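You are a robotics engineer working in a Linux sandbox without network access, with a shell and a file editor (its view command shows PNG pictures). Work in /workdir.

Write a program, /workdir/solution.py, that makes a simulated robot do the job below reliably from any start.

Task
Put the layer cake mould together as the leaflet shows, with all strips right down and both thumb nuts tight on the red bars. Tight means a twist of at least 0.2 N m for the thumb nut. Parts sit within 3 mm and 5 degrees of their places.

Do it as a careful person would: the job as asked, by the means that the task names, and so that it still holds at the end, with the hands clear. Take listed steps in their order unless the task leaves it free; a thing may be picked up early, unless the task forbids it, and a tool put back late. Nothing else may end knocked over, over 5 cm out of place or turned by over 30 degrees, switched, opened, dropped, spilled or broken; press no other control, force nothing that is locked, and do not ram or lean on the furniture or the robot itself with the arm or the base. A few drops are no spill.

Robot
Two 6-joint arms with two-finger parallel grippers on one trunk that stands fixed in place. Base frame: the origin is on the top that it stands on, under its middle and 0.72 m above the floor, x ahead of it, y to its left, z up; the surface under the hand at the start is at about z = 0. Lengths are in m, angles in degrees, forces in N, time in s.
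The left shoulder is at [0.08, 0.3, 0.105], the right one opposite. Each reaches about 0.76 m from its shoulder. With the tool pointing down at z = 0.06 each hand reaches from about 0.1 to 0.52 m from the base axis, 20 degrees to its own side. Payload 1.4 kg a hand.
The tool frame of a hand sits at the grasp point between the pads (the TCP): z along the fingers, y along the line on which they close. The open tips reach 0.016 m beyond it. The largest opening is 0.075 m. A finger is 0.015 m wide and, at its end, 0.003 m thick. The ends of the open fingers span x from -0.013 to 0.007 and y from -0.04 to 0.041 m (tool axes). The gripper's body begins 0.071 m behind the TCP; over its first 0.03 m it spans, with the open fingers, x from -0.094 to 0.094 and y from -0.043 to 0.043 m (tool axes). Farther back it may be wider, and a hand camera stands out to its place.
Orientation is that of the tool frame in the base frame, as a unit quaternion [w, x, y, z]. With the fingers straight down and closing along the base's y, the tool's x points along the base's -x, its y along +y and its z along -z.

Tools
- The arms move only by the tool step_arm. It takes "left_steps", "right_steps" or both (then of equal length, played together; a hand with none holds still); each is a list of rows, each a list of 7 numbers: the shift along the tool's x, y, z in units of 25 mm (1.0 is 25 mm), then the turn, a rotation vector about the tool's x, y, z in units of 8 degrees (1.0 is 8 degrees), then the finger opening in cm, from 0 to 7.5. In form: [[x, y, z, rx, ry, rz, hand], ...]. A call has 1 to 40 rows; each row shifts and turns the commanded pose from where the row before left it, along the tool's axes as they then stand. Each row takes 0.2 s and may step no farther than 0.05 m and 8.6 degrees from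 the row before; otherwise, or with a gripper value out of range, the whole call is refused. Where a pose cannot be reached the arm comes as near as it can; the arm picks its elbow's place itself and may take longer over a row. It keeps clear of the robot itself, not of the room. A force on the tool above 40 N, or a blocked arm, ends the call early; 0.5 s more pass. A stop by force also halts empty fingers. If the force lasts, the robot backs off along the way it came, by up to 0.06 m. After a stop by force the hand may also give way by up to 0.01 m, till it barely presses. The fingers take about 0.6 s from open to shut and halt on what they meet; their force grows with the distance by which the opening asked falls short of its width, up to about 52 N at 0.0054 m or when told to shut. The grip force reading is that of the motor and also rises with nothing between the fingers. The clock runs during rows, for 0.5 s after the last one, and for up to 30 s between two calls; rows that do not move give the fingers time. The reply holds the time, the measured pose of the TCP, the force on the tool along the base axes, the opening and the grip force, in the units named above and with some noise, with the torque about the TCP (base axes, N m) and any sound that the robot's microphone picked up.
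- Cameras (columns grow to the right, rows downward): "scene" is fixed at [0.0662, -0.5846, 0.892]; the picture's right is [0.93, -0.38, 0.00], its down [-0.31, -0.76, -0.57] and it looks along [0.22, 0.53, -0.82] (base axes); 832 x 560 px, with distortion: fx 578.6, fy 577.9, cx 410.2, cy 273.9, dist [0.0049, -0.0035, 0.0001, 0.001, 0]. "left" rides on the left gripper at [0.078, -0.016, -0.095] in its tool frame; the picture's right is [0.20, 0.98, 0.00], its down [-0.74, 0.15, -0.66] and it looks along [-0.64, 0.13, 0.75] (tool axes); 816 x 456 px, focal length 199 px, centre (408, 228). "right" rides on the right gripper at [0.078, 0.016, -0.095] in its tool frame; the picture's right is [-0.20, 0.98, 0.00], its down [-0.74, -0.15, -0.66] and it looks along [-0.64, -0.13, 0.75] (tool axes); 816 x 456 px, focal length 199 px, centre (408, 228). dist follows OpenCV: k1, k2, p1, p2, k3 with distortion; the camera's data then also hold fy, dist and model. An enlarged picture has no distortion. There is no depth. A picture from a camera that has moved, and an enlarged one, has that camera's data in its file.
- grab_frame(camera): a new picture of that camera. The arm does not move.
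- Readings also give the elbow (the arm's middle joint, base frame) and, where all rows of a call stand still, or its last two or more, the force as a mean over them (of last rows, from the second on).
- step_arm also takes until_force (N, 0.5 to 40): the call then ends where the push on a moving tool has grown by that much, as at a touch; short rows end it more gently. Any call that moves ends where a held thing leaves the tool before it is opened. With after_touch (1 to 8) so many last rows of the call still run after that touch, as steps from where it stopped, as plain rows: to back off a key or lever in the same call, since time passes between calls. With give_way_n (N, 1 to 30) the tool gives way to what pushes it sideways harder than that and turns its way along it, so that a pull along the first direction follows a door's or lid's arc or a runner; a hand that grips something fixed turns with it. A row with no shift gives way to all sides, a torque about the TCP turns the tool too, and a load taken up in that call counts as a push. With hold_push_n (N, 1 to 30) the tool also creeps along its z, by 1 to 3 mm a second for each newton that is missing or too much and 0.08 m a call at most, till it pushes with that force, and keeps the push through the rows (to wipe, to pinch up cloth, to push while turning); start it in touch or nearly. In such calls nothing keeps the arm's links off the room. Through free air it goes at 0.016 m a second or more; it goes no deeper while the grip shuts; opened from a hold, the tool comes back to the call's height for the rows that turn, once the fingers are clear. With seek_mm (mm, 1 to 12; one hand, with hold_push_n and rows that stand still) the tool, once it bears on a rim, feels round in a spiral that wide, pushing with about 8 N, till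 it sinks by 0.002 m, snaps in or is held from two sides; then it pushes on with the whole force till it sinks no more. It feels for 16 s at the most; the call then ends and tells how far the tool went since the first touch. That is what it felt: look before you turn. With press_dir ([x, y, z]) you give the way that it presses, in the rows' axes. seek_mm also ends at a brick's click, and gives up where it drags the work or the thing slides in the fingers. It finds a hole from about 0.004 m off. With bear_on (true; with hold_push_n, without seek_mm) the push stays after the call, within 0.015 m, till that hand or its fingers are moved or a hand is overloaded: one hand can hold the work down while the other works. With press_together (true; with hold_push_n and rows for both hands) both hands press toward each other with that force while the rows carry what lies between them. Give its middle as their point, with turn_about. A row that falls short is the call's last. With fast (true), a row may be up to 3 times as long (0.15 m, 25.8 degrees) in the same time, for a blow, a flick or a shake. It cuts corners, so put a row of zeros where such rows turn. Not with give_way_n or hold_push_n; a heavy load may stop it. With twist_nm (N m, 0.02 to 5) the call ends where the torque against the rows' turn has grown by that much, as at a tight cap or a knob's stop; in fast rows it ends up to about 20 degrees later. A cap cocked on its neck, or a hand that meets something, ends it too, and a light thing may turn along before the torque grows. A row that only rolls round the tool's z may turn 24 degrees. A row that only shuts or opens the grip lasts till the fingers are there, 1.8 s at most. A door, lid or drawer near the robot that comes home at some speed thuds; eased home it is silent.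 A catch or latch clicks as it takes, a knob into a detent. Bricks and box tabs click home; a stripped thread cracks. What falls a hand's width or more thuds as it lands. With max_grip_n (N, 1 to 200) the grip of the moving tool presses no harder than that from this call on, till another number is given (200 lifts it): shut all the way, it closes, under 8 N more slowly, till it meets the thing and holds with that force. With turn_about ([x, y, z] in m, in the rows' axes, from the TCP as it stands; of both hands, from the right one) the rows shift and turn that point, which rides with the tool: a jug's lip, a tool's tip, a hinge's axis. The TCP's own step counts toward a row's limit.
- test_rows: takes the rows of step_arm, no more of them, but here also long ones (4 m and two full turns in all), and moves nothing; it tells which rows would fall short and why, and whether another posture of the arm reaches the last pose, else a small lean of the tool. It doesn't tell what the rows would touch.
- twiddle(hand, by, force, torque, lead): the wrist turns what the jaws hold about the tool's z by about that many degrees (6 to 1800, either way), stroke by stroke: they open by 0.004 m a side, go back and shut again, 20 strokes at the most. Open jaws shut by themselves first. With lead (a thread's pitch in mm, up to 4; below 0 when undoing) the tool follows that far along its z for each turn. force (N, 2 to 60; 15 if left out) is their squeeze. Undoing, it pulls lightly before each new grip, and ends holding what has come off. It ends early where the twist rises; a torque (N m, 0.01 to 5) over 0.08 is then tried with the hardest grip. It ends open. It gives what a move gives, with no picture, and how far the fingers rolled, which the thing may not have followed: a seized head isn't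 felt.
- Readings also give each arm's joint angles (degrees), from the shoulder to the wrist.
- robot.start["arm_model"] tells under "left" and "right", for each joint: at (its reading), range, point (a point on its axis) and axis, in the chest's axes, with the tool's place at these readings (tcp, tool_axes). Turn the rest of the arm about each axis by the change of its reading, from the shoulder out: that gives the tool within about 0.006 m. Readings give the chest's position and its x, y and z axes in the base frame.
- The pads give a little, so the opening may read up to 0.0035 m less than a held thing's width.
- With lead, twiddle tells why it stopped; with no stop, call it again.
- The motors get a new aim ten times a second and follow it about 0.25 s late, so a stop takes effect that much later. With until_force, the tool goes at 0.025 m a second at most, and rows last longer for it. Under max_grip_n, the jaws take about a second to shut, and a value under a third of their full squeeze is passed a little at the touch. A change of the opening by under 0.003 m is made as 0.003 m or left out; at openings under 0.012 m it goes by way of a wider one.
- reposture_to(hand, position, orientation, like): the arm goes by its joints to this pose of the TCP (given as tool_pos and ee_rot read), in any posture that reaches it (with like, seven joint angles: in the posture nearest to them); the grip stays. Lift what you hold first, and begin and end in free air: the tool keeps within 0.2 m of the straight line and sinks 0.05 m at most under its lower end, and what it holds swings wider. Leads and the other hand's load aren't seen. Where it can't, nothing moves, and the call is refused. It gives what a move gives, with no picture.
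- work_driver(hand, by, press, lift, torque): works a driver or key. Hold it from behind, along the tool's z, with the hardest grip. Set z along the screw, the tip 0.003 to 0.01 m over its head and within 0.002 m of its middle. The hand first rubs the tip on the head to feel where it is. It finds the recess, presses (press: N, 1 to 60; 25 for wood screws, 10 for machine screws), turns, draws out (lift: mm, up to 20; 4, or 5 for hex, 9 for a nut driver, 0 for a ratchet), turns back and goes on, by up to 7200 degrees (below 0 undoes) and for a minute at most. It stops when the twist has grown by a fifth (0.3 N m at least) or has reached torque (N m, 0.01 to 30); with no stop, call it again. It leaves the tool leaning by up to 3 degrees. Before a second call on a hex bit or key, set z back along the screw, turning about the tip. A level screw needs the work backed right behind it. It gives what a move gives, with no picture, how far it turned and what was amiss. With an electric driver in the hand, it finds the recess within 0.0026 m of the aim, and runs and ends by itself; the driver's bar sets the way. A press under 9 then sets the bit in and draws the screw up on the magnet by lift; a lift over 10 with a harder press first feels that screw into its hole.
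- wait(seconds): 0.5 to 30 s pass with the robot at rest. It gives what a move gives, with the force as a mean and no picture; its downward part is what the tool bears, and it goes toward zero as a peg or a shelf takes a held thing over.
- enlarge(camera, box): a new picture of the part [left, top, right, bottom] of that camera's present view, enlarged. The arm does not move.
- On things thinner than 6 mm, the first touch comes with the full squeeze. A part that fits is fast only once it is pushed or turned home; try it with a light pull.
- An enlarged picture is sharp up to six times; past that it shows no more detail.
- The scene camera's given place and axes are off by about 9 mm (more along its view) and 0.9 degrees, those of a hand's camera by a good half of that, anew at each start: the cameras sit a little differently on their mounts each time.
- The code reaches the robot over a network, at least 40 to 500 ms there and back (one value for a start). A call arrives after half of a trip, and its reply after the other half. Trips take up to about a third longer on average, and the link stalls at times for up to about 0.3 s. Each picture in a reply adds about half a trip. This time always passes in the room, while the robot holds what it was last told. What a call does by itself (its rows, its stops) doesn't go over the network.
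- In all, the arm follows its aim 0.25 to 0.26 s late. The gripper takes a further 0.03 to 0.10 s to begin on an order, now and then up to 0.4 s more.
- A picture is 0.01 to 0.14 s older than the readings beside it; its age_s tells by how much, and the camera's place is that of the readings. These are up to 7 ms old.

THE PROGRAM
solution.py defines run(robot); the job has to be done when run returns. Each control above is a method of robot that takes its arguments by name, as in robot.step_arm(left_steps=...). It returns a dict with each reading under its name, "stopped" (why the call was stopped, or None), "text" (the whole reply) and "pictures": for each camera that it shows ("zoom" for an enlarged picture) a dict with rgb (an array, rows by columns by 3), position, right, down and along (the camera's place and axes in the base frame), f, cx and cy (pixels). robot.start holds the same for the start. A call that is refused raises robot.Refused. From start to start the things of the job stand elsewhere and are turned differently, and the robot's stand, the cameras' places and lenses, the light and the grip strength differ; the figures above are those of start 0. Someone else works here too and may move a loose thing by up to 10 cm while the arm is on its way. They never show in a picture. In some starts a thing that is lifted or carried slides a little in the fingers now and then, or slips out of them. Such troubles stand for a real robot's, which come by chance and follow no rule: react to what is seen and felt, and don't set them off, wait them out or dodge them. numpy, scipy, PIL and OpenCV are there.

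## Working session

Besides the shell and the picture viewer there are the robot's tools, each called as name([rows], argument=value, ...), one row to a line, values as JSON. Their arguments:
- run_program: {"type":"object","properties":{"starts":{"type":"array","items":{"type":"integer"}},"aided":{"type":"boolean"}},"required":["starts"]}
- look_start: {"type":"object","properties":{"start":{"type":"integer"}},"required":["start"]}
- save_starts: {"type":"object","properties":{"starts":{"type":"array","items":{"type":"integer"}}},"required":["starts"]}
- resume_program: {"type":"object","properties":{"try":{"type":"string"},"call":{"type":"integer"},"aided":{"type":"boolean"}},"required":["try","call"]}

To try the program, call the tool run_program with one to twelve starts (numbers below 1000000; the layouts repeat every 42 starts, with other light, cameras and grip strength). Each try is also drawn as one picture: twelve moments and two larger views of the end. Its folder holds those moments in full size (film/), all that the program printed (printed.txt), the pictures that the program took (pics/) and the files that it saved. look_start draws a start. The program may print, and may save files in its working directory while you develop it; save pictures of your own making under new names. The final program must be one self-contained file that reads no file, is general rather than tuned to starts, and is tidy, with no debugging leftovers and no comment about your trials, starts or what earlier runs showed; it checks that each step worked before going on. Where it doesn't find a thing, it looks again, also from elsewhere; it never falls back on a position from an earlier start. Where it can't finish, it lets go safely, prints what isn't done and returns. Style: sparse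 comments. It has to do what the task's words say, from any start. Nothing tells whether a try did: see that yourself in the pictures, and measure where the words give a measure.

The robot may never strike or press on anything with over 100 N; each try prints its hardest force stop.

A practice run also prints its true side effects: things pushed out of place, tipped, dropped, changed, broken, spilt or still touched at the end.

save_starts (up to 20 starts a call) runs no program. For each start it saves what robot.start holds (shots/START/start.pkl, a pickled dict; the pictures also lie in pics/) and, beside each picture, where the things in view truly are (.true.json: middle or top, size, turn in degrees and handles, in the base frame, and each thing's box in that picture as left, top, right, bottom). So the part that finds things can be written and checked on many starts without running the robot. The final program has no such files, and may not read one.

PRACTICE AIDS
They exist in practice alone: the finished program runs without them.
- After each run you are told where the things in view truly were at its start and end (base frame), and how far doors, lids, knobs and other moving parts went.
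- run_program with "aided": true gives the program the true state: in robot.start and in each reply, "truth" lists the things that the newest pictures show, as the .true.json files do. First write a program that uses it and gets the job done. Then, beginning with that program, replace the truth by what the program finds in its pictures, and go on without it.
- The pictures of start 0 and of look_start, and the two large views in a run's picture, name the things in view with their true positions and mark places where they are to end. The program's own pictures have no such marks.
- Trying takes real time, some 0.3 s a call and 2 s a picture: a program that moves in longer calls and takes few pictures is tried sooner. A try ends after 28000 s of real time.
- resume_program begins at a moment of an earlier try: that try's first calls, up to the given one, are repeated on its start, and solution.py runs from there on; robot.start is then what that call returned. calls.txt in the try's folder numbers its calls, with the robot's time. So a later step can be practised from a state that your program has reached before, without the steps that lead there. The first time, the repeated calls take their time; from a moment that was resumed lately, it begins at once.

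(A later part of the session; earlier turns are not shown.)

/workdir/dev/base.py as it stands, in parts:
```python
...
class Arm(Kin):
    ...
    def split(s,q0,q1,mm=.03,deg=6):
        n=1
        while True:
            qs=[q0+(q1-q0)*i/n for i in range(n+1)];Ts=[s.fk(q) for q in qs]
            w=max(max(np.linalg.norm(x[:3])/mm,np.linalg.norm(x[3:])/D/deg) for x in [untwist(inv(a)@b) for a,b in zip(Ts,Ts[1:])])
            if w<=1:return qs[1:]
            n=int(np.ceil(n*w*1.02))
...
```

```bash
cd /workdir; ls runs/060_start100 runs/060_start100/film; cat runs/060_*/printed.txt; cat > tmp/meas.py <<'E'
import numpy as np
# plate (x,y,yaw), long strips, cross strips, bars, nuts at the end, mm
D={139:((267,-98,169),[(262,-121),(253,-165),(271,-77),(280,-32)],[(320,-109),(212,-88),(266,-99)],[(180,-81),(353,-116)],[(353,-116),(180,-81)]),
99:((347,33,-158),[(372,-30),(338,53),(322,95),(355,11)],[(296,12),(347,32),(398,53)],[(265,-1),(428,66)],[(266,0),(429,66)]),
100:((293,140,15),[(299,118),(310,75),(276,205),(287,162)],[(292,140),(239,126),(346,154)],[(379,162),(208,117)],[(378,163),(208,118)]),
101:((313,28,-84),[(290,26),(245,21),(380,35),(335,30)],[(307,82),(318,-27),(312,27)],[(304,116),(321,-59)],[(322,-60),(304,115)]),
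102:((217,-104,-148),[(253,-162),(229,-123),(182,-47),(205,-85)],[(264,-75),(170,-133),(217,-104)],[(143,-150),(293,-58)],[(142,-150),(292,-58)]),
103:((371,-98,-115),[(431,-127),(391,-108),(350,-89),(310,-69)],[(370,-98),(394,-48),(347,-147)],[(409,-18),(332,-176)],[(333,-177),(409,-18)]),
104:((358,-6,-177),[(354,61),(356,16),(362,-74),(359,-29)],[(413,-3),(302,-10),(357,-7)],[(270,-12),(445,-2)],[(270,-11),(445,-1)]),
105:((382,-47,173),[(390,21),(384,-24),(378,-69),(373,-113)],[(327,-40),(381,-47),(435,-53)],[(468,-57),(295,-35)],[(294,-36),(469,-57)]),
106:((240,-87,107),[(305,-68),(219,-93),(176,-106),(262,-81)],[(224,-34),(256,-140),(240,-87)],[(266,-172),(215,-3)],[(266,-171),(215,-2)]),
107:((306,164,144),[(346,219),(267,110),(320,183),(293,146)],[(351,132),(262,197),(307,164)],[(235,216),(377,113)],[(235,216),(377,112)]),
108:((206,-107,77),[(141,-92),(228,-112),(185,-102),(272,-122)],[(219,-53),(206,-107),(194,-161)],[(187,-193),(226,-21)],[(187,-192),(226,-21)]),
109:((403,40,-164),[(422,-25),(384,105),(397,62),(409,18)],[(456,55),(403,40),(350,24)],[(487,65),(318,15)],[(488,65),(319,15)])}
P=[[(0,y) for y in(-67.5,-22.5,22.5,67.5)],[(x,0) for x in(-55.5,0,55.5)],[(-88,0),(88,0)],[(-88,0),(88,0)]]
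for k,(p,*G) in D.items():
    a=np.radians(p[2]);R=np.array([[np.cos(a),np.sin(a)],[-np.sin(a),np.cos(a)]])
    print(k,[round(float(max(min(np.linalg.norm(R@(np.array(q)-p[:2])-t) for t in T) for q in g)),1) for g,T in zip(G,P)])
E
python tmp/meas.py
```

```text
runs/060_start100:
calls.txt
film
film.png
pics
printed.txt
solution.py

runs/060_start100/film:
00_0s.png
01_33s.png
02_79s.png
03_115s.png
04_164s.png
05_230s.png
06_355s.png
07_494s.png
08_611s.png
09_725s.png
10_893s.png
11_1003s.png
Once more: the long strip is not where it was
Once more: the long strip has slid in the fingers
Once more: the clamp bar is not where it was
Once more: the left arm was held up
Once more: the long strip has slid in the fingers
139 [1.3, 1.5, 1.3, 1.3]
99 [1.2, 1.0, 1.1, 0.6]
100 [0.5, 1.0, 1.3, 0.8]
101 [0.9, 1.4, 1.3, 0.6]
102 [0.8, 0.4, 1.5, 0.7]
103 [1.3, 1.4, 2.5, 1.1]
104 [0.9, 1.4, 1.4, 1.0]
105 [1.3, 2.2, 1.5, 0.8]
106 [0.9, 0.2, 0.9, 1.1]
107 [1.1, 1.0, 0.8, 0.3]
108 [0.9, 0.5, 0.8, 1.1]
109 [0.4, 0.8, 1.0, 1.0]
```

View /workdir/runs/060_start100/film.png

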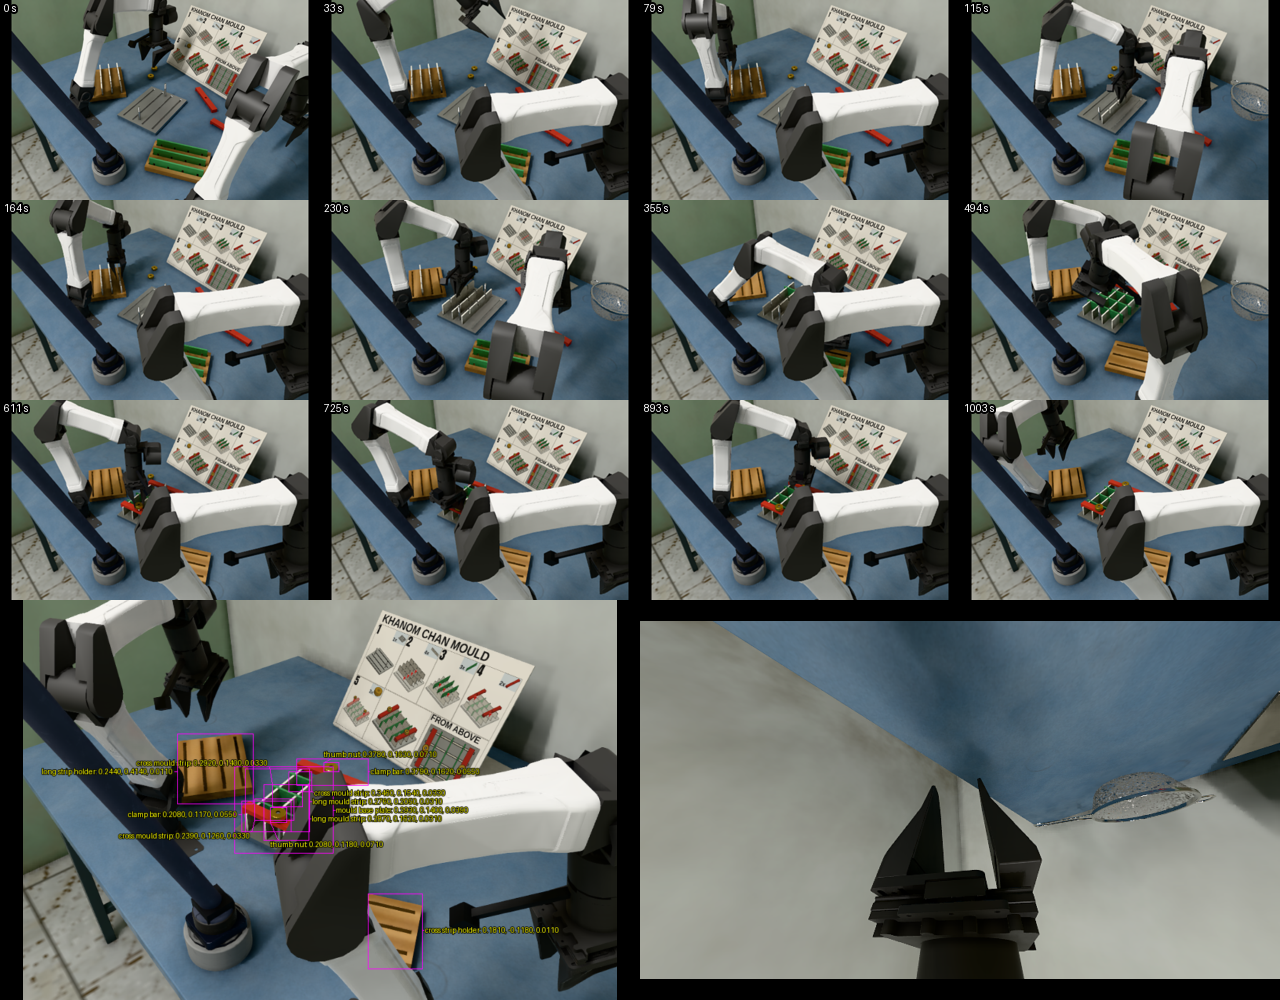

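```bash
cd /workdir; cat > tmp/ends.py <<'E'
import glob,cv2,numpy as np,sys
tiles=[]
for d in sorted(glob.glob(f'runs/{sys.argv[1]}_start*')):
    best=None
    for f in sorted(glob.glob(d+'/pics/*.png'))[-4:]:
        im=cv2.imread(f);b,g,r=[im[...,i].astype(float)+6 for i in range(3)]
        m=((r/g>2.2)&(r/b>2.2)&(r>70)&(abs(np.log(g/b))<.6)).astype(np.uint8);m=cv2.morphologyEx(m,cv2.MORPH_OPEN,np.ones((4,4),np.uint8))
        ys,xs=np.nonzero(m)
        if len(xs) and ys.min()>3 and (best is None or len(xs)>best[0]): best=len(xs),im,int(np.median(xs)/2+(xs.min()+xs.max())/4),int((ys.min()+ys.max())/2)
    if best is None: best=0,im,408,150
    _,im,x,y=best;x=np.clip(x,190,816-190);y=np.clip(y,140,456-140)
    t=im[y-140:y+140,x-190:x+190].copy();cv2.putText(t,d.split('start')[1],(4,18),0,.6,(0,255,255),2);tiles.append(t)
while len(tiles)%4: tiles.append(0*t)
cv2.imwrite('tmp/m.png',np.vstack([np.hstack(tiles[i:i+4]) for i in range(0,len(tiles),4)]))
E
python tmp/ends.py 060
```

```text
(no output)
```

View /workdir/tmp/m.png

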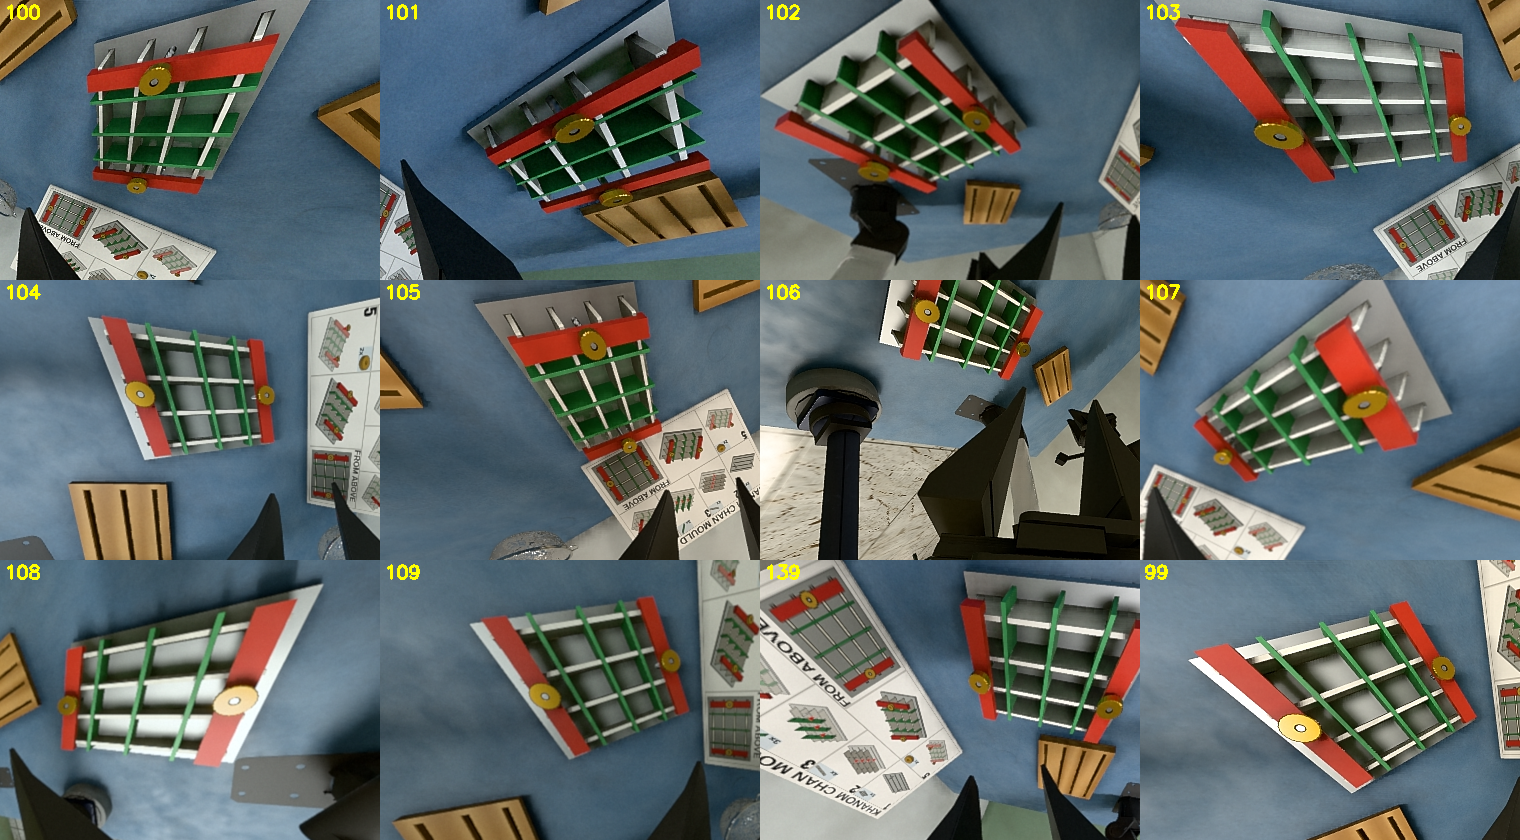

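run_program(starts=[110,111,112,114,115,116,117,118,119,120,121,122])

```text
start 110: the program ran to its end; ended at 1183 s after 575 calls; force stops 0; side effects: none; picture: runs/061_start110/film.png
truly, at the start (base frame, m): mould base plate middle [0.374, 0.245, 0.039], turned 85.0 degrees; long mould strip middle [0.182, 0.491, 0.031], turned -56.0 degrees; long mould strip middle [0.216, 0.514, 0.031], turned -56.0 degrees; long mould strip middle [0.249, 0.536, 0.031], turned -56.0 degrees; long mould strip middle [0.282, 0.558, 0.031], turned -56.0 degrees; cross mould strip middle [0.148, 0.06, 0.029], turned -93.0 degrees; cross mould strip middle [0.188, 0.058, 0.029], turned -93.0 degrees; clamp bar middle [0.513, 0.005, 0.008], turned -81.0 degrees; clamp bar middle [0.341, 0.031, 0.008], turned -59.0 degrees; thumb nut middle [0.427, 0.439, 0.008], turned 54.0 degrees; thumb nut middle [0.464, 0.525, 0.008], turned -87.0 degrees; leaflet middle [0.666, 0.281, 0.133], turned -85.0 degrees; long strip holder middle [0.232, 0.525, 0.011], turned -56.0 degrees; sieve middle [0.67, -0.19, 0.046], turned -100.0 degrees; cross strip holder middle [0.148, 0.06, 0.011], turned -93.0 degrees
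truly, at the end (base frame, m): mould base plate middle [0.373, 0.245, 0.039], turned 85.0 degrees; long mould strip middle [0.35, 0.246, 0.031], turned -95.0 degrees; long mould strip middle [0.395, 0.242, 0.031], turned 85.0 degrees; long mould strip middle [0.306, 0.251, 0.031], turned -95.0 degrees; long mould strip middle [0.44, 0.238, 0.031], turned 85.0 degrees; cross mould strip middle [0.368, 0.189, 0.033], turned -5.0 degrees; cross mould strip middle [0.378, 0.299, 0.033], turned -5.0 degrees; cross mould strip middle [0.373, 0.244, 0.033], turned -5.0 degrees; clamp bar middle [0.381, 0.332, 0.055], turned -5.0 degrees; clamp bar middle [0.364, 0.157, 0.055], turned -5.0 degrees; thumb nut middle [0.381, 0.332, 0.071], turned -175.0 degrees; thumb nut middle [0.365, 0.157, 0.071], turned 20.0 degrees; long strip holder middle [0.231, 0.524, 0.011], turned -56.0 degrees; cross strip holder middle [0.148, 0.06, 0.011], turned -93.0 degrees

start 111: the program ran to its end; ended at 1162 s after 592 calls; force stops 0; side effects: none; picture: runs/061_start111/film.png
truly, at the start (base frame, m): mould base plate middle [0.337, 0.083, 0.039], turned -6.0 degrees; long mould strip middle [0.238, 0.33, 0.031], turned -80.0 degrees; long mould strip middle [0.278, 0.337, 0.031], turned -80.0 degrees; long mould strip middle [0.317, 0.344, 0.031], turned -80.0 degrees; long mould strip middle [0.357, 0.351, 0.031], turned -80.0 degrees; cross mould strip middle [0.168, -0.157, 0.029], turned -84.0 degrees; cross mould strip middle [0.208, -0.153, 0.029], turned -84.0 degrees; cross mould strip middle [0.248, -0.148, 0.029], turned -84.0 degrees; clamp bar middle [0.371, -0.17, 0.008], turned 121.0 degrees; clamp bar middle [0.479, -0.275, 0.008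], turned 68.0 degrees; thumb nut middle [0.515, 0.097, 0.008], turned 47.0 degrees; thumb nut middle [0.525, 0.332, 0.008], turned 99.0 degrees; long strip holder middle [0.298, 0.341, 0.011], turned -80.0 degrees; cross strip holder middle [0.208, -0.153, 0.011], turned -84.0 degrees; sieve middle [0.67, -0.39, 0.046], turned -100.0 degrees; leaflet middle [0.671, 0.03, 0.133], turned -93.0 degrees
truly, at the end (base frame, m): mould base plate middle [0.337, 0.084, 0.039], turned -5.0 degrees; long mould strip middle [0.329, 0.017, 0.031], turned -5.0 degrees; long mould strip middle [0.334, 0.062, 0.031], turned -5.0 degrees; long mould strip middle [0.339, 0.107, 0.031], turned 175.0 degrees; long mould strip middle [0.343, 0.152, 0.031], turned 175.0 degrees; cross mould strip middle [0.336, 0.085, 0.033], turned -96.0 degrees; cross mould strip middle [0.391, 0.079, 0.033], turned -96.0 degrees; cross mould strip middle [0.281, 0.089, 0.033], turned -95.0 degrees; clamp bar middle [0.25, 0.092, 0.055], turned -96.0 degrees; clamp bar middle [0.425, 0.077, 0.055], turned 84.0 degrees; thumb nut middle [0.424, 0.076, 0.071], turned -17.0 degrees; thumb nut middle [0.249, 0.092, 0.071], turned -11.0 degrees; long strip holder middle [0.297, 0.34, 0.011], turned -80.0 degrees; cross strip holder middle [0.207, -0.153, 0.011], turned -84.0 degrees

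start 112: the program ran to its end; ended at 1136 s after 627 calls; force stops 0; side effects: none; picture: runs/061_start112/film.png
truly, at the start (base frame, m): mould base plate middle [0.32, -0.059, 0.039], turned 111.0 degrees; long mould strip middle [0.203, 0.241, 0.031], turned -65.0 degrees; long mould strip middle [0.24, 0.258, 0.031], turned -65.0 degrees; long mould strip middle [0.276, 0.274, 0.031], turned -65.0 degrees; long mould strip middle [0.312, 0.291, 0.031], turned -65.0 degrees; cross mould strip middle [0.235, -0.309, 0.029], turned -112.0 degrees; cross mould strip middle [0.272, -0.324, 0.029], turned -112.0 degrees; cross mould strip middle [0.309, -0.339, 0.029], turned -112.0 degrees; clamp bar middle [0.456, -0.382, 0.008], turned -157.0 degrees; clamp bar middle [0.511, -0.21, 0.008], turned -67.0 degrees; thumb nut middle [0.512, 0.0, 0.008], turned -21.0 degrees; thumb nut middle [0.439, 0.16, 0.008], turned 32.0 degrees; cross strip holder middle [0.272, -0.324, 0.011], turned -112.0 degrees; long strip holder middle [0.258, 0.266, 0.011], turned -65.0 degrees; sieve middle [0.67, -0.49, 0.046], turned -100.0 degrees; leaflet middle [0.674, 0.032, 0.133], turned -92.0 degrees
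truly, at the end (base frame, m): mould base plate middle [0.32, -0.059, 0.039], turned 111.0 degrees; long mould strip middle [0.257, -0.083, 0.031], turned -69.0 degrees; long mould strip middle [0.3, -0.067, 0.031], turned -69.0 degrees; long mould strip middle [0.341, -0.051, 0.031], turned -69.0 degrees; long mould strip middle [0.384, -0.035, 0.031], turned -69.0 degrees; cross mould strip middle [0.32, -0.058, 0.033], turned -159.0 degrees; cross mould strip middle [0.301, -0.007, 0.033], turned -159.0 degrees; cross mould strip middle [0.34, -0.11, 0.033], turned -159.0 degrees; clamp bar middle [0.288, 0.024, 0.055], turned -159.0 degrees; clamp bar middle [0.352, -0.141, 0.055], turned 21.0 degrees; thumb nut middle [0.352, -0.141, 0.071], turned -53.0 degrees; thumb nut middle [0.289, 0.023, 0.071], turned -51.0 degrees; cross strip holder middle [0.272, -0.324, 0.011], turned -113.0 degrees; long strip holder middle [0.258, 0.266, 0.011], turned -65.0 degrees
Once more: the clamp bar is not where it was

start 114: the program ran to its end; ended at 1335 s after 767 calls; force stops 0; side effects: none; picture: runs/061_start114/film.png
truly, at the start (base frame, m): mould base plate middle [0.192, 0.044, 0.039], turned -8.0 degrees; long mould strip middle [0.183, 0.348, 0.031], turned -86.0 degrees; long mould strip middle [0.223, 0.35, 0.031], turned -86.0 degrees; long mould strip middle [0.263, 0.353, 0.031], turned -86.0 degrees; long mould strip middle [0.303, 0.356, 0.031], turned -86.0 degrees; cross mould strip middle [0.191, -0.168, 0.029], turned -121.0 degrees; cross mould strip middle [0.225, -0.189, 0.029], turned -121.0 degrees; cross mould strip middle [0.26, -0.209, 0.029], turned -121.0 degrees; clamp bar middle [0.426, -0.028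, 0.008], turned -44.0 degrees; clamp bar middle [0.46, -0.184, 0.008], turned 64.0 degrees; thumb nut middle [0.448, 0.162, 0.008], turned 77.0 degrees; thumb nut middle [0.353, 0.194, 0.008], turned -3.0 degrees; long strip holder middle [0.243, 0.352, 0.011], turned -86.0 degrees; cross strip holder middle [0.225, -0.189, 0.011], turned -121.0 degrees; sieve middle [0.67, -0.39, 0.046], turned -100.0 degrees; leaflet middle [0.685, 0.027, 0.133], turned -88.0 degrees
truly, at the end (base frame, m): mould base plate middle [0.192, 0.043, 0.039], turned -8.0 degrees; long mould strip middle [0.182, -0.024, 0.031], turned 172.0 degrees; long mould strip middle [0.194, 0.065, 0.031], turned 172.0 degrees; long mould strip middle [0.2, 0.11, 0.031], turned -8.0 degrees; long mould strip middle [0.188, 0.021, 0.031], turned -8.0 degrees; cross mould strip middle [0.137, 0.05, 0.033], turned -98.0 degrees; cross mould strip middle [0.246, 0.036, 0.033], turned -98.0 degrees; cross mould strip middle [0.191, 0.043, 0.033], turned -98.0 degrees; clamp bar middle [0.278, 0.031, 0.055], turned -98.0 degrees; clamp bar middle [0.105, 0.055, 0.055], turned 82.0 degrees; thumb nut middle [0.104, 0.055, 0.071], turned 128.0 degrees; thumb nut middle [0.279, 0.031, 0.071], turned -6.0 degrees; long strip holder middle [0.243, 0.352, 0.011], turned -86.0 degrees; cross strip holder middle [0.225, -0.189, 0.011], turned -121.0 degrees
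Once more: the long strip has slid in the fingers
Once more: the clamp bar is not where it was

start 115: the program ran to its end; ended at 994 s after 595 calls; force stops 0; side effects: none; picture: runs/061_start115/film.png
truly, at the start (base frame, m): mould base plate middle [0.333, 0.051, 0.039], turned 176.0 degrees; long mould strip middle [0.209, 0.315, 0.031], turned -103.0 degrees; long mould strip middle [0.248, 0.306, 0.031], turned -103.0 degrees; long mould strip middle [0.287, 0.297, 0.031], turned -103.0 degrees; long mould strip middle [0.326, 0.288, 0.031], turned -103.0 degrees; cross mould strip middle [0.154, -0.191, 0.029], turned -101.0 degrees; cross mould strip middle [0.193, -0.198, 0.029], turned -101.0 degrees; cross mould strip middle [0.233, -0.206, 0.029], turned -101.0 degrees; clamp bar middle [0.398, -0.281, 0.008], turned 98.0 degrees; clamp bar middle [0.462, -0.322, 0.008], turned -87.0 degrees; thumb nut middle [0.408, 0.262, 0.008], turned 101.0 degrees; thumb nut middle [0.545, 0.152, 0.008], turned 14.0 degrees; long strip holder middle [0.268, 0.301, 0.011], turned -103.0 degrees; cross strip holder middle [0.193, -0.198, 0.011], turned -101.0 degrees; sieve middle [0.67, -0.39, 0.046], turned -100.0 degrees; leaflet middle [0.694, 0.067, 0.133], turned -89.0 degrees
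truly, at the end (base frame, m): mould base plate middle [0.333, 0.052, 0.039], turned 176.0 degrees; long mould strip middle [0.331, 0.029, 0.031], turned 176.0 degrees; long mould strip middle [0.328, -0.016, 0.031], turned 176.0 degrees; long mould strip middle [0.334, 0.074, 0.031], turned -4.0 degrees; long mould strip middle [0.338, 0.119, 0.031], turned -4.0 degrees; cross mould strip middle [0.388, 0.047, 0.033], turned -94.0 degrees; cross mould strip middle [0.277, 0.056, 0.033], turned -94.0 degrees; cross mould strip middle [0.333, 0.052, 0.033], turned -94.0 degrees; clamp bar middle [0.245, 0.057, 0.055], turned -94.0 degrees; clamp bar middle [0.42, 0.045, 0.055], turned 86.0 degrees; thumb nut middle [0.245, 0.058, 0.071], turned -62.0 degrees; thumb nut middle [0.42, 0.045, 0.071], turned -169.0 degrees; long strip holder middle [0.268, 0.301, 0.011], turned -103.0 degrees; cross strip holder middle [0.193, -0.198, 0.011], turned -101.0 degrees

start 116: the program ran to its end; ended at 1194 s after 659 calls; force stops 0; side effects: none; picture: runs/061_start116/film.png
truly, at the start (base frame, m): mould base plate middle [0.399, 0.051, 0.039], turned 121.0 degrees; long mould strip middle [0.2, 0.388, 0.031], turned -108.0 degrees; long mould strip middle [0.238, 0.375, 0.031], turned -108.0 degrees; long mould strip middle [0.276, 0.363, 0.031], turned -108.0 degrees; long mould strip middle [0.314, 0.35, 0.031], turned -108.0 degrees; cross mould strip middle [0.114, -0.136, 0.029], turned -79.0 degrees; cross mould strip middle [0.153, -0.128, 0.029], turned -79.0 degrees; cross mould strip middle [0.192, -0.121, 0.029], turned -79.0 degrees; clamp bar middle [0.378, -0.243, 0.008], turned -91.0 degrees; clamp bar middle [0.46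, -0.222, 0.008], turned -113.0 degrees; thumb nut middle [0.468, 0.263, 0.008], turned -41.0 degrees; thumb nut middle [0.425, 0.396, 0.008], turned -56.0 degrees; long strip holder middle [0.257, 0.369, 0.011], turned -108.0 degrees; sieve middle [0.67, -0.39, 0.046], turned -100.0 degrees; leaflet middle [0.666, 0.145, 0.133], turned -92.0 degrees; cross strip holder middle [0.153, -0.128, 0.011], turned -79.0 degrees
truly, at the end (base frame, m): mould base plate middle [0.42, 0.055, 0.039], turned 130.0 degrees; long mould strip middle [0.369, 0.011, 0.031], turned 130.0 degrees; long mould strip middle [0.403, 0.04, 0.031], turned 130.0 degrees; long mould strip middle [0.438, 0.069, 0.031], turned 130.0 degrees; long mould strip middle [0.473, 0.098, 0.031], turned 130.0 degrees; cross mould strip middle [0.421, 0.054, 0.033], turned 40.0 degrees; cross mould strip middle [0.456, 0.012, 0.033], turned -140.0 degrees; cross mould strip middle [0.386, 0.097, 0.033], turned 40.0 degrees; clamp bar middle [0.365, 0.122, 0.055], turned -140.0 degrees; clamp bar middle [0.477, -0.013, 0.055], turned -141.0 degrees; thumb nut middle [0.364, 0.123, 0.071], turned -72.0 degrees; thumb nut middle [0.476, -0.013, 0.071], turned 162.0 degrees; long strip holder middle [0.256, 0.369, 0.011], turned -108.0 degrees; cross strip holder middle [0.152, -0.128, 0.011], turned -79.0 degrees
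Once more: the right arm was held up
Once more: the right arm was held up
Once more: the right arm was held up
Once more: the right arm was held up
Once more: the right arm was held up
Once more: the right arm was held up

start 117: the program ran to its end; ended at 1077 s after 558 calls; force stops 0; side effects: none; picture: runs/061_start117/film.png
truly, at the start (base frame, m): mould base plate middle [0.308, -0.109, 0.039], turned 21.0 degrees; long mould strip middle [0.204, 0.147, 0.031], turned -68.0 degrees; long mould strip middle [0.241, 0.162, 0.031], turned -68.0 degrees; long mould strip middle [0.278, 0.177, 0.031], turned -68.0 degrees; long mould strip middle [0.315, 0.192, 0.031], turned -68.0 degrees; cross mould strip middle [0.255, -0.374, 0.029], turned -97.0 degrees; cross mould strip middle [0.294, -0.379, 0.029], turned -97.0 degrees; cross mould strip middle [0.334, -0.384, 0.029], turned -97.0 degrees; clamp bar middle [0.406, -0.367, 0.008], turned -90.0 degrees; clamp bar middle [0.502, -0.324, 0.008], turned -92.0 degrees; thumb nut middle [0.495, -0.008, 0.008], turned 54.0 degrees; thumb nut middle [0.452, 0.15, 0.008], turned 161.0 degrees; cross strip holder middle [0.294, -0.379, 0.011], turned -97.0 degrees; long strip holder middle [0.26, 0.17, 0.011], turned -68.0 degrees; sieve middle [0.67, -0.54, 0.046], turned -100.0 degrees; leaflet middle [0.657, -0.022, 0.133], turned -93.0 degrees
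truly, at the end (base frame, m): mould base plate middle [0.308, -0.109, 0.039], turned 21.0 degrees; long mould strip middle [0.316, -0.13, 0.031], turned -159.0 degrees; long mould strip middle [0.331, -0.172, 0.031], turned -159.0 degrees; long mould strip middle [0.284, -0.045, 0.031], turned 21.0 degrees; long mould strip middle [0.3, -0.088, 0.031], turned -159.0 degrees; cross mould strip middle [0.308, -0.109, 0.033], turned 111.0 degrees; cross mould strip middle [0.359, -0.089, 0.033], turned 111.0 degrees; cross mould strip middle [0.256, -0.128, 0.033], turned 111.0 degrees; clamp bar middle [0.39, -0.078, 0.055], turned 109.0 degrees; clamp bar middle [0.225, -0.14, 0.055], turned 110.0 degrees; thumb nut middle [0.39, -0.077, 0.071], turned 129.0 degrees; thumb nut middle [0.226, -0.14, 0.071], turned 165.0 degrees; cross strip holder middle [0.294, -0.379, 0.011], turned -97.0 degrees; long strip holder middle [0.26, 0.17, 0.011], turned -68.0 degrees

start 118: the program ran to its end; ended at 949 s after 556 calls; force stops 0; side effects: none; picture: runs/061_start118/film.png
truly, at the start (base frame, m): mould base plate middle [0.313, 0.041, 0.039], turned -2.0 degrees; long mould strip middle [0.212, 0.317, 0.031], turned -91.0 degrees; long mould strip middle [0.252, 0.316, 0.031], turned -91.0 degrees; long mould strip middle [0.292, 0.315, 0.031], turned -91.0 degrees; long mould strip middle [0.332, 0.314, 0.031], turned -91.0 degrees; cross mould strip middle [0.203, -0.168, 0.029], turned -100.0 degrees; cross mould strip middle [0.242, -0.175, 0.029], turned -100.0 degrees; cross mould strip middle [0.282, -0.182, 0.029], turned -100.0 degrees; clamp bar middle [0.37, -0.209, 0.008], turned -106.0 degrees; clamp bar middle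 [0.448, -0.289, 0.008], turned -98.0 degrees; thumb nut middle [0.521, 0.135, 0.008], turned 112.0 degrees; thumb nut middle [0.481, 0.327, 0.008], turned -8.0 degrees; long strip holder middle [0.272, 0.316, 0.011], turned -91.0 degrees; cross strip holder middle [0.242, -0.175, 0.011], turned -100.0 degrees; sieve middle [0.67, -0.44, 0.046], turned -100.0 degrees; leaflet middle [0.664, -0.014, 0.133], turned -92.0 degrees
truly, at the end (base frame, m): mould base plate middle [0.313, 0.041, 0.039], turned -2.0 degrees; long mould strip middle [0.315, 0.108, 0.031], turned 178.0 degrees; long mould strip middle [0.314, 0.063, 0.031], turned -2.0 degrees; long mould strip middle [0.312, -0.026, 0.031], turned -2.0 degrees; long mould strip middle [0.313, 0.019, 0.031], turned 178.0 degrees; cross mould strip middle [0.313, 0.041, 0.033], turned -92.0 degrees; cross mould strip middle [0.368, 0.039, 0.033], turned -92.0 degrees; cross mould strip middle [0.258, 0.043, 0.033], turned -91.0 degrees; clamp bar middle [0.4, 0.038, 0.055], turned -93.0 degrees; clamp bar middle [0.225, 0.044, 0.055], turned 88.0 degrees; thumb nut middle [0.401, 0.038, 0.071], turned -70.0 degrees; thumb nut middle [0.225, 0.044, 0.071], turned 171.0 degrees; long strip holder middle [0.271, 0.316, 0.011], turned -91.0 degrees; cross strip holder middle [0.242, -0.175, 0.011], turned -100.0 degrees

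start 119: the program ran to its end; ended at 1096 s after 611 calls; force stops 0; side effects: none; picture: runs/061_start119/film.png
truly, at the start (base frame, m): mould base plate middle [0.316, -0.067, 0.039], turned 11.0 degrees; long mould strip middle [0.223, 0.233, 0.031], turned -79.0 degrees; long mould strip middle [0.262, 0.241, 0.031], turned -79.0 degrees; long mould strip middle [0.302, 0.249, 0.031], turned -79.0 degrees; long mould strip middle [0.341, 0.257, 0.031], turned -79.0 degrees; cross mould strip middle [0.167, -0.35, 0.029], turned -73.0 degrees; cross mould strip middle [0.205, -0.338, 0.029], turned -73.0 degrees; cross mould strip middle [0.243, -0.326, 0.029], turned -73.0 degrees; clamp bar middle [0.388, -0.356, 0.008], turned -108.0 degrees; clamp bar middle [0.492, -0.37, 0.008], turned 117.0 degrees; thumb nut middle [0.505, 0.059, 0.008], turned 88.0 degrees; thumb nut middle [0.419, 0.15, 0.008], turned 68.0 degrees; long strip holder middle [0.282, 0.245, 0.011], turned -79.0 degrees; cross strip holder middle [0.205, -0.338, 0.011], turned -73.0 degrees; sieve middle [0.67, -0.49, 0.046], turned -100.0 degrees; leaflet middle [0.664, -0.015, 0.133], turned -82.0 degrees
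truly, at the end (base frame, m): mould base plate middle [0.316, -0.067, 0.039], turned 11.0 degrees; long mould strip middle [0.303, 0.0, 0.031], turned 11.0 degrees; long mould strip middle [0.311, -0.045, 0.031], turned 11.0 degrees; long mould strip middle [0.328, -0.133, 0.031], turned 11.0 degrees; long mould strip middle [0.319, -0.089, 0.031], turned -169.0 degrees; cross mould strip middle [0.369, -0.056, 0.033], turned -79.0 degrees; cross mould strip middle [0.261, -0.077, 0.033], turned 101.0 degrees; cross mould strip middle [0.315, -0.067, 0.033], turned 101.0 degrees; clamp bar middle [0.229, -0.084, 0.055], turned -79.0 degrees; clamp bar middle [0.402, -0.051, 0.055], turned -79.0 degrees; thumb nut middle [0.402, -0.05, 0.071], turned -1.0 degrees; thumb nut middle [0.229, -0.083, 0.071], turned -162.0 degrees; cross strip holder middle [0.205, -0.338, 0.011], turned -73.0 degrees; long strip holder middle [0.282, 0.245, 0.011], turned -79.0 degrees
Once more: the long strip has slid in the fingers

start 120: the program ran to its end; ended at 1149 s after 632 calls; force stops 0; side effects: none; picture: runs/061_start120/film.png
truly, at the start (base frame, m): mould base plate middle [0.401, 0.117, 0.039], turned -38.0 degrees; long mould strip middle [0.42, 0.47, 0.031], turned -146.0 degrees; long mould strip middle [0.442, 0.437, 0.031], turned -146.0 degrees; long mould strip middle [0.465, 0.404, 0.031], turned -146.0 degrees; long mould strip middle [0.487, 0.371, 0.031], turned -146.0 degrees; cross mould strip middle [0.151, 0.042, 0.029], turned -140.0 degrees; cross mould strip middle [0.176, 0.012, 0.029], turned -140.0 degrees; cross mould strip middle [0.202, -0.019, 0.029], turned -140.0 degrees; clamp bar middle [0.231,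 -0.172, 0.008], turned -131.0 degrees; clamp bar middle [0.318, -0.198, 0.008], turned 47.0 degrees; thumb nut middle [0.617, 0.205, 0.008], turned -14.0 degrees; thumb nut middle [0.628, 0.368, 0.008], turned -165.0 degrees; sieve middle [0.339, -0.396, 0.046], turned -145.0 degrees; long strip holder middle [0.453, 0.42, 0.011], turned -146.0 degrees; leaflet middle [0.652, -0.08, 0.133], turned -139.0 degrees; cross strip holder middle [0.176, 0.012, 0.011], turned -140.0 degrees
truly, at the end (base frame, m): mould base plate middle [0.401, 0.117, 0.039], turned -39.0 degrees; long mould strip middle [0.387, 0.1, 0.031], turned 141.0 degrees; long mould strip middle [0.359, 0.065, 0.031], turned 141.0 degrees; long mould strip middle [0.443, 0.17, 0.031], turned 141.0 degrees; long mould strip middle [0.415, 0.135, 0.031], turned 141.0 degrees; cross mould strip middle [0.401, 0.117, 0.033], turned 52.0 degrees; cross mould strip middle [0.358, 0.152, 0.033], turned 51.0 degrees; cross mould strip middle [0.444, 0.083, 0.033], turned -128.0 degrees; clamp bar middle [0.332, 0.173, 0.055], turned 52.0 degrees; clamp bar middle [0.47, 0.063, 0.055], turned 51.0 degrees; thumb nut middle [0.332, 0.172, 0.071], turned 39.0 degrees; thumb nut middle [0.47, 0.062, 0.071], turned 125.0 degrees; sieve middle [0.339, -0.396, 0.046], turned -145.0 degrees; long strip holder middle [0.453, 0.42, 0.011], turned -146.0 degrees; cross strip holder middle [0.176, 0.012, 0.011], turned -140.0 degrees

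start 121: the program ran to its end; ended at 1114 s after 598 calls; force stops 0; side effects: none; picture: runs/061_start121/film.png
truly, at the start (base frame, m): mould base plate middle [0.231, 0.021, 0.039], turned 20.0 degrees; long mould strip middle [0.187, 0.328, 0.031], turned -64.0 degrees; long mould strip middle [0.223, 0.346, 0.031], turned -64.0 degrees; long mould strip middle [0.259, 0.364, 0.031], turned -64.0 degrees; long mould strip middle [0.295, 0.382, 0.031], turned -64.0 degrees; cross mould strip middle [0.169, -0.225, 0.029], turned -85.0 degrees; cross mould strip middle [0.209, -0.222, 0.029], turned -85.0 degrees; cross mould strip middle [0.248, -0.218, 0.029], turned -85.0 degrees; clamp bar middle [0.359, -0.204, 0.008], turned -94.0 degrees; clamp bar middle [0.453, -0.258, 0.008], turned 94.0 degrees; thumb nut middle [0.509, 0.217, 0.008], turned 137.0 degrees; thumb nut middle [0.45, 0.319, 0.008], turned -93.0 degrees; long strip holder middle [0.241, 0.355, 0.011], turned -64.0 degrees; cross strip holder middle [0.209, -0.222, 0.011], turned -85.0 degrees; sieve middle [0.67, -0.39, 0.046], turned -100.0 degrees; leaflet middle [0.675, 0.039, 0.133], turned -85.0 degrees
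truly, at the end (base frame, m): mould base plate middle [0.231, 0.021, 0.039], turned 20.0 degrees; long mould strip middle [0.239, 0.0, 0.031], turned 20.0 degrees; long mould strip middle [0.254, -0.043, 0.031], turned 20.0 degrees; long mould strip middle [0.224, 0.042, 0.031], turned 20.0 degrees; long mould strip middle [0.209, 0.085, 0.031], turned 20.0 degrees; cross mould strip middle [0.284, 0.04, 0.033], turned -70.0 degrees; cross mould strip middle [0.232, 0.021, 0.033], turned -71.0 degrees; cross mould strip middle [0.18, 0.002, 0.033], turned -71.0 degrees; clamp bar middle [0.315, 0.051, 0.055], turned -71.0 degrees; clamp bar middle [0.149, -0.008, 0.055], turned -71.0 degrees; thumb nut middle [0.314, 0.051, 0.071], turned 33.0 degrees; thumb nut middle [0.149, -0.009, 0.071], turned 50.0 degrees; long strip holder middle [0.24, 0.354, 0.011], turned -64.0 degrees; cross strip holder middle [0.208, -0.222, 0.011], turned -85.0 degrees
Once more: the thumb nut is not where it was

start 122: the program ran to its end; ended at 1094 s after 658 calls; force stops 0; side effects: none; picture: runs/061_start122/film.png
truly, at the start (base frame, m): mould base plate middle [0.352, 0.056, 0.039], turned -157.0 degrees; long mould strip middle [0.163, 0.348, 0.031], turned -98.0 degrees; long mould strip middle [0.203, 0.343, 0.031], turned -98.0 degrees; long mould strip middle [0.242, 0.337, 0.031], turned -98.0 degrees; long mould strip middle [0.282, 0.331, 0.031], turned -98.0 degrees; cross mould strip middle [0.169, -0.214, 0.029], turned -83.0 degrees; cross mould strip middle [0.209, -0.209, 0.029], turned -83.0 degrees; cross mould strip middle [0.248, -0.204, 0.029], turned -83.0 degrees; clamp bar middle [0.342, -0.214, 0.008], turned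 -64.0 degrees; clamp bar middle [0.419, -0.233, 0.008], turned 89.0 degrees; thumb nut middle [0.423, 0.241, 0.008], turned -76.0 degrees; thumb nut middle [0.467, 0.308, 0.008], turned 152.0 degrees; long strip holder middle [0.222, 0.34, 0.011], turned -98.0 degrees; cross strip holder middle [0.209, -0.209, 0.011], turned -83.0 degrees; sieve middle [0.67, -0.39, 0.046], turned -100.0 degrees; leaflet middle [0.672, 0.036, 0.133], turned -86.0 degrees
truly, at the end (base frame, m): mould base plate middle [0.352, 0.057, 0.039], turned -157.0 degrees; long mould strip middle [0.379, -0.005, 0.031], turned 23.0 degrees; long mould strip middle [0.362, 0.036, 0.031], turned -157.0 degrees; long mould strip middle [0.326, 0.118, 0.031], turned -157.0 degrees; long mould strip middle [0.344, 0.077, 0.031], turned 23.0 degrees; cross mould strip middle [0.302, 0.035, 0.033], turned -67.0 degrees; cross mould strip middle [0.403, 0.078, 0.033], turned -67.0 degrees; cross mould strip middle [0.352, 0.056, 0.033], turned -67.0 degrees; clamp bar middle [0.433, 0.091, 0.055], turned -66.0 degrees; clamp bar middle [0.272, 0.021, 0.055], turned -67.0 degrees; thumb nut middle [0.272, 0.022, 0.071], turned 27.0 degrees; thumb nut middle [0.433, 0.091, 0.071], turned 104.0 degrees; long strip holder middle [0.222, 0.34, 0.011], turned -98.0 degrees; cross strip holder middle [0.209, -0.209, 0.011], turned -83.0 degrees
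Once more: the long strip has slid in the fingers
```

```bash
cd /workdir; cmp solution.py dev/solution_060.py && echo same; sed -n 1,30p solution.py; grep -nE "open\(|import |print\(|start [0-9]|TODO|truth" solution.py; python tmp/ends.py 061
```

```text
same
"""Puts the layer cake mould together: long strips, cross strips, clamp bars, thumb nuts.

One Kalman filter holds the errors of the arms, the cameras and the things. Each picture
updates it by fitting the edges of the things' shapes. Lengths are in mm and angles in
radians, except in calls to the robot.
"""
from contextlib import suppress
from copy import copy
from typing import NamedTuple

import cv2
import numpy as np
from numpy.linalg import inv, norm, solve
from scipy.optimize import linear_sum_assignment
from scipy.spatial import KDTree
from scipy.spatial.transform import Rotation

DEG = np.pi / 180
TABLE, PALE, WOOD, BRASS, GREEN, RED, DARK, OTHER = range(8)


class Trouble(Exception):
    """A step did not work."""


# Geometry

def rotation(vector):
    vector = np.array(vector, float)
    matrices = Rotation.from_rotvec(vector.reshape(-1, 3)).as_matrix()
7:from contextlib import suppress
8:from copy import copy
9:from typing import NamedTuple
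11:import cv2
12:import numpy as np
13:from numpy.linalg import inv, norm, solve
14:from scipy.optimize import linear_sum_assignment
15:from scipy.spatial import KDTree
16:from scipy.spatial.transform import Rotation
1740:                print("Once more:", trouble)
1877:                print(f"Not done: {missing} of the {len(parts)} {parts[0].shape.name}s.")
1885:        print("Giving up:", trouble)
```

View /workdir/tmp/m.png

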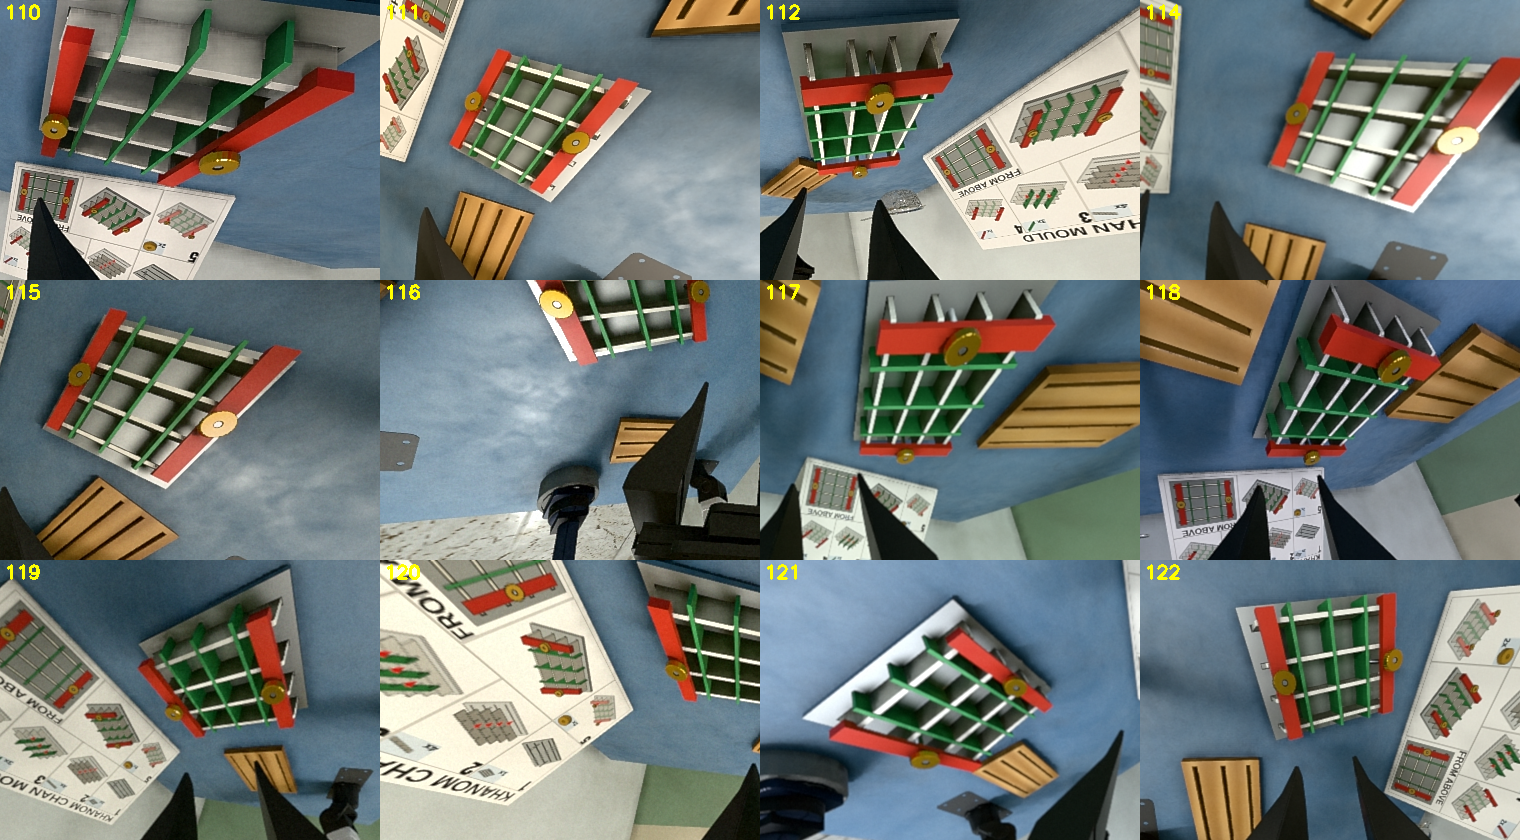

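```bash
cd /workdir; python - <<'E'
import re
L=[l.split() for l in open('runs/061_start116/calls.txt')]
m={'step_arm':'s','grab_frame':'G','reposture_to':'R','enlarge':'E'}
for i in range(0,len(L),60): print(L[i][0],L[i][1],''.join(m.get(l[3],'?') for l in L[i:i+60]))
E
ls runs/061_start116/film; ls runs/061_start116/pics/*.png | xargs -n1 basename | sed 's/.png//; s/_left/L/; s/_right/R/; s/_zoom/z/; s/_scene/S/' | tr '\n' ' '; ls runs/061_start116
```

```text
1 2.1 sRssRsGGERsRsGRsGRsGRsGGERsRsGRsGRsGRsGRsRsGsGssssRsRsGGEsGE
61 98.8 ssGEsssGERssRsGsGssssRsRsGGEsssGEssGEssGEsssGERssRsGsGssssRs
121 201.6 RsGGEsssGEssGEsssGERssRsGsGssssRsRsGGEssGEssGEsssGERssRsGsGs
181 305.5 sssRsRsGGEsssGEsssssGEsssGEsRsRsGsGssssRsRsGGEsssGEssGEssssG
241 392.2 EsssGEsRsRsGsGsssssRsRsGGEsssGEssssGEsssGEsRsRsGsGssssRsRsGG
301 479.8 EsssGEsssGEsssGERssRsGsGssssRsRsGGEsssGEsssGEsssGEsRsRsGsGss
361 576.7 ssRsRsGGEsssGEssGEsssGEsRsRsGssGsssssGssssssGssssssGssssssGs
421 688.5 sssssssssssRsGssGssssssGssssssGssssGssssssGssssssGsssssGssss
481 825.1 ssGssssGssssssGssssssGssssssGsssssssGssssssGssssssssssssssss
541 952.6 sssRsRsGsGssssRsRsGGEsssGEssGEsssGERssRsGssGsssssGssssGssssG
601 1061.1 ssssGssssGssssGssssGssssGssssGsssssGsssssssRsGRsGRsRsGRsGRs
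00_0s.png
01_34s.png
02_90s.png
03_137s.png
04_191s.png
05_299s.png
06_414s.png
07_631s.png
08_740s.png
09_869s.png
10_1074s.png
11_1194s.png
000L 000R 000S 008S 009L 010z 016L 020L 024L 028L 029R 030z 036R 040R 044R 048R 054L 057L 068R 069L 070z 073L 074z 077L 078z 083L 084z 091L 094L 104R 105L 106z 112L 113z 117L 118z 122L 123z 128L 129z 136L 138L 149R 150L 151z 156L 157z 160L 161z 166L 167z 174L 176L 186R 187L 188z 192L 193z 196L 197z 202L 203z 210L 212L 222R 223L 224z 228L 229z 236L 237z 241L 242z 249R 251R 260L 261R 262z 267R 268z 271R 272z 278R 279z 283R 284z 290L 292L 303R 304L 305z 309L 310z 316L 317z 321L 322z 329R 331R 340L 341R 342z 347R 348z 352R 353z 357R 358z 364R 367R 376L 377R 378z 382R 383z 388R 389z 393R 394z 401L 403L 412R 413L 414z 418L 419z 423L 424z 428L 429z 435R 438R 445R 452R 460R 467R 483R 486R 493R 501R 506R 514R 521R 527R 535R 540R 547R 555R 562R 570R 578R 602L 605L 614R 615L 616z 620L 621z 624L 625z 629L 630z 636L 639L 646L 651L 656L 662L 667L 672L 677L 683L 688L 694L 704L 707L 712R 715R calls.txt
film
film.png
pics
printed.txt
solution.py
```

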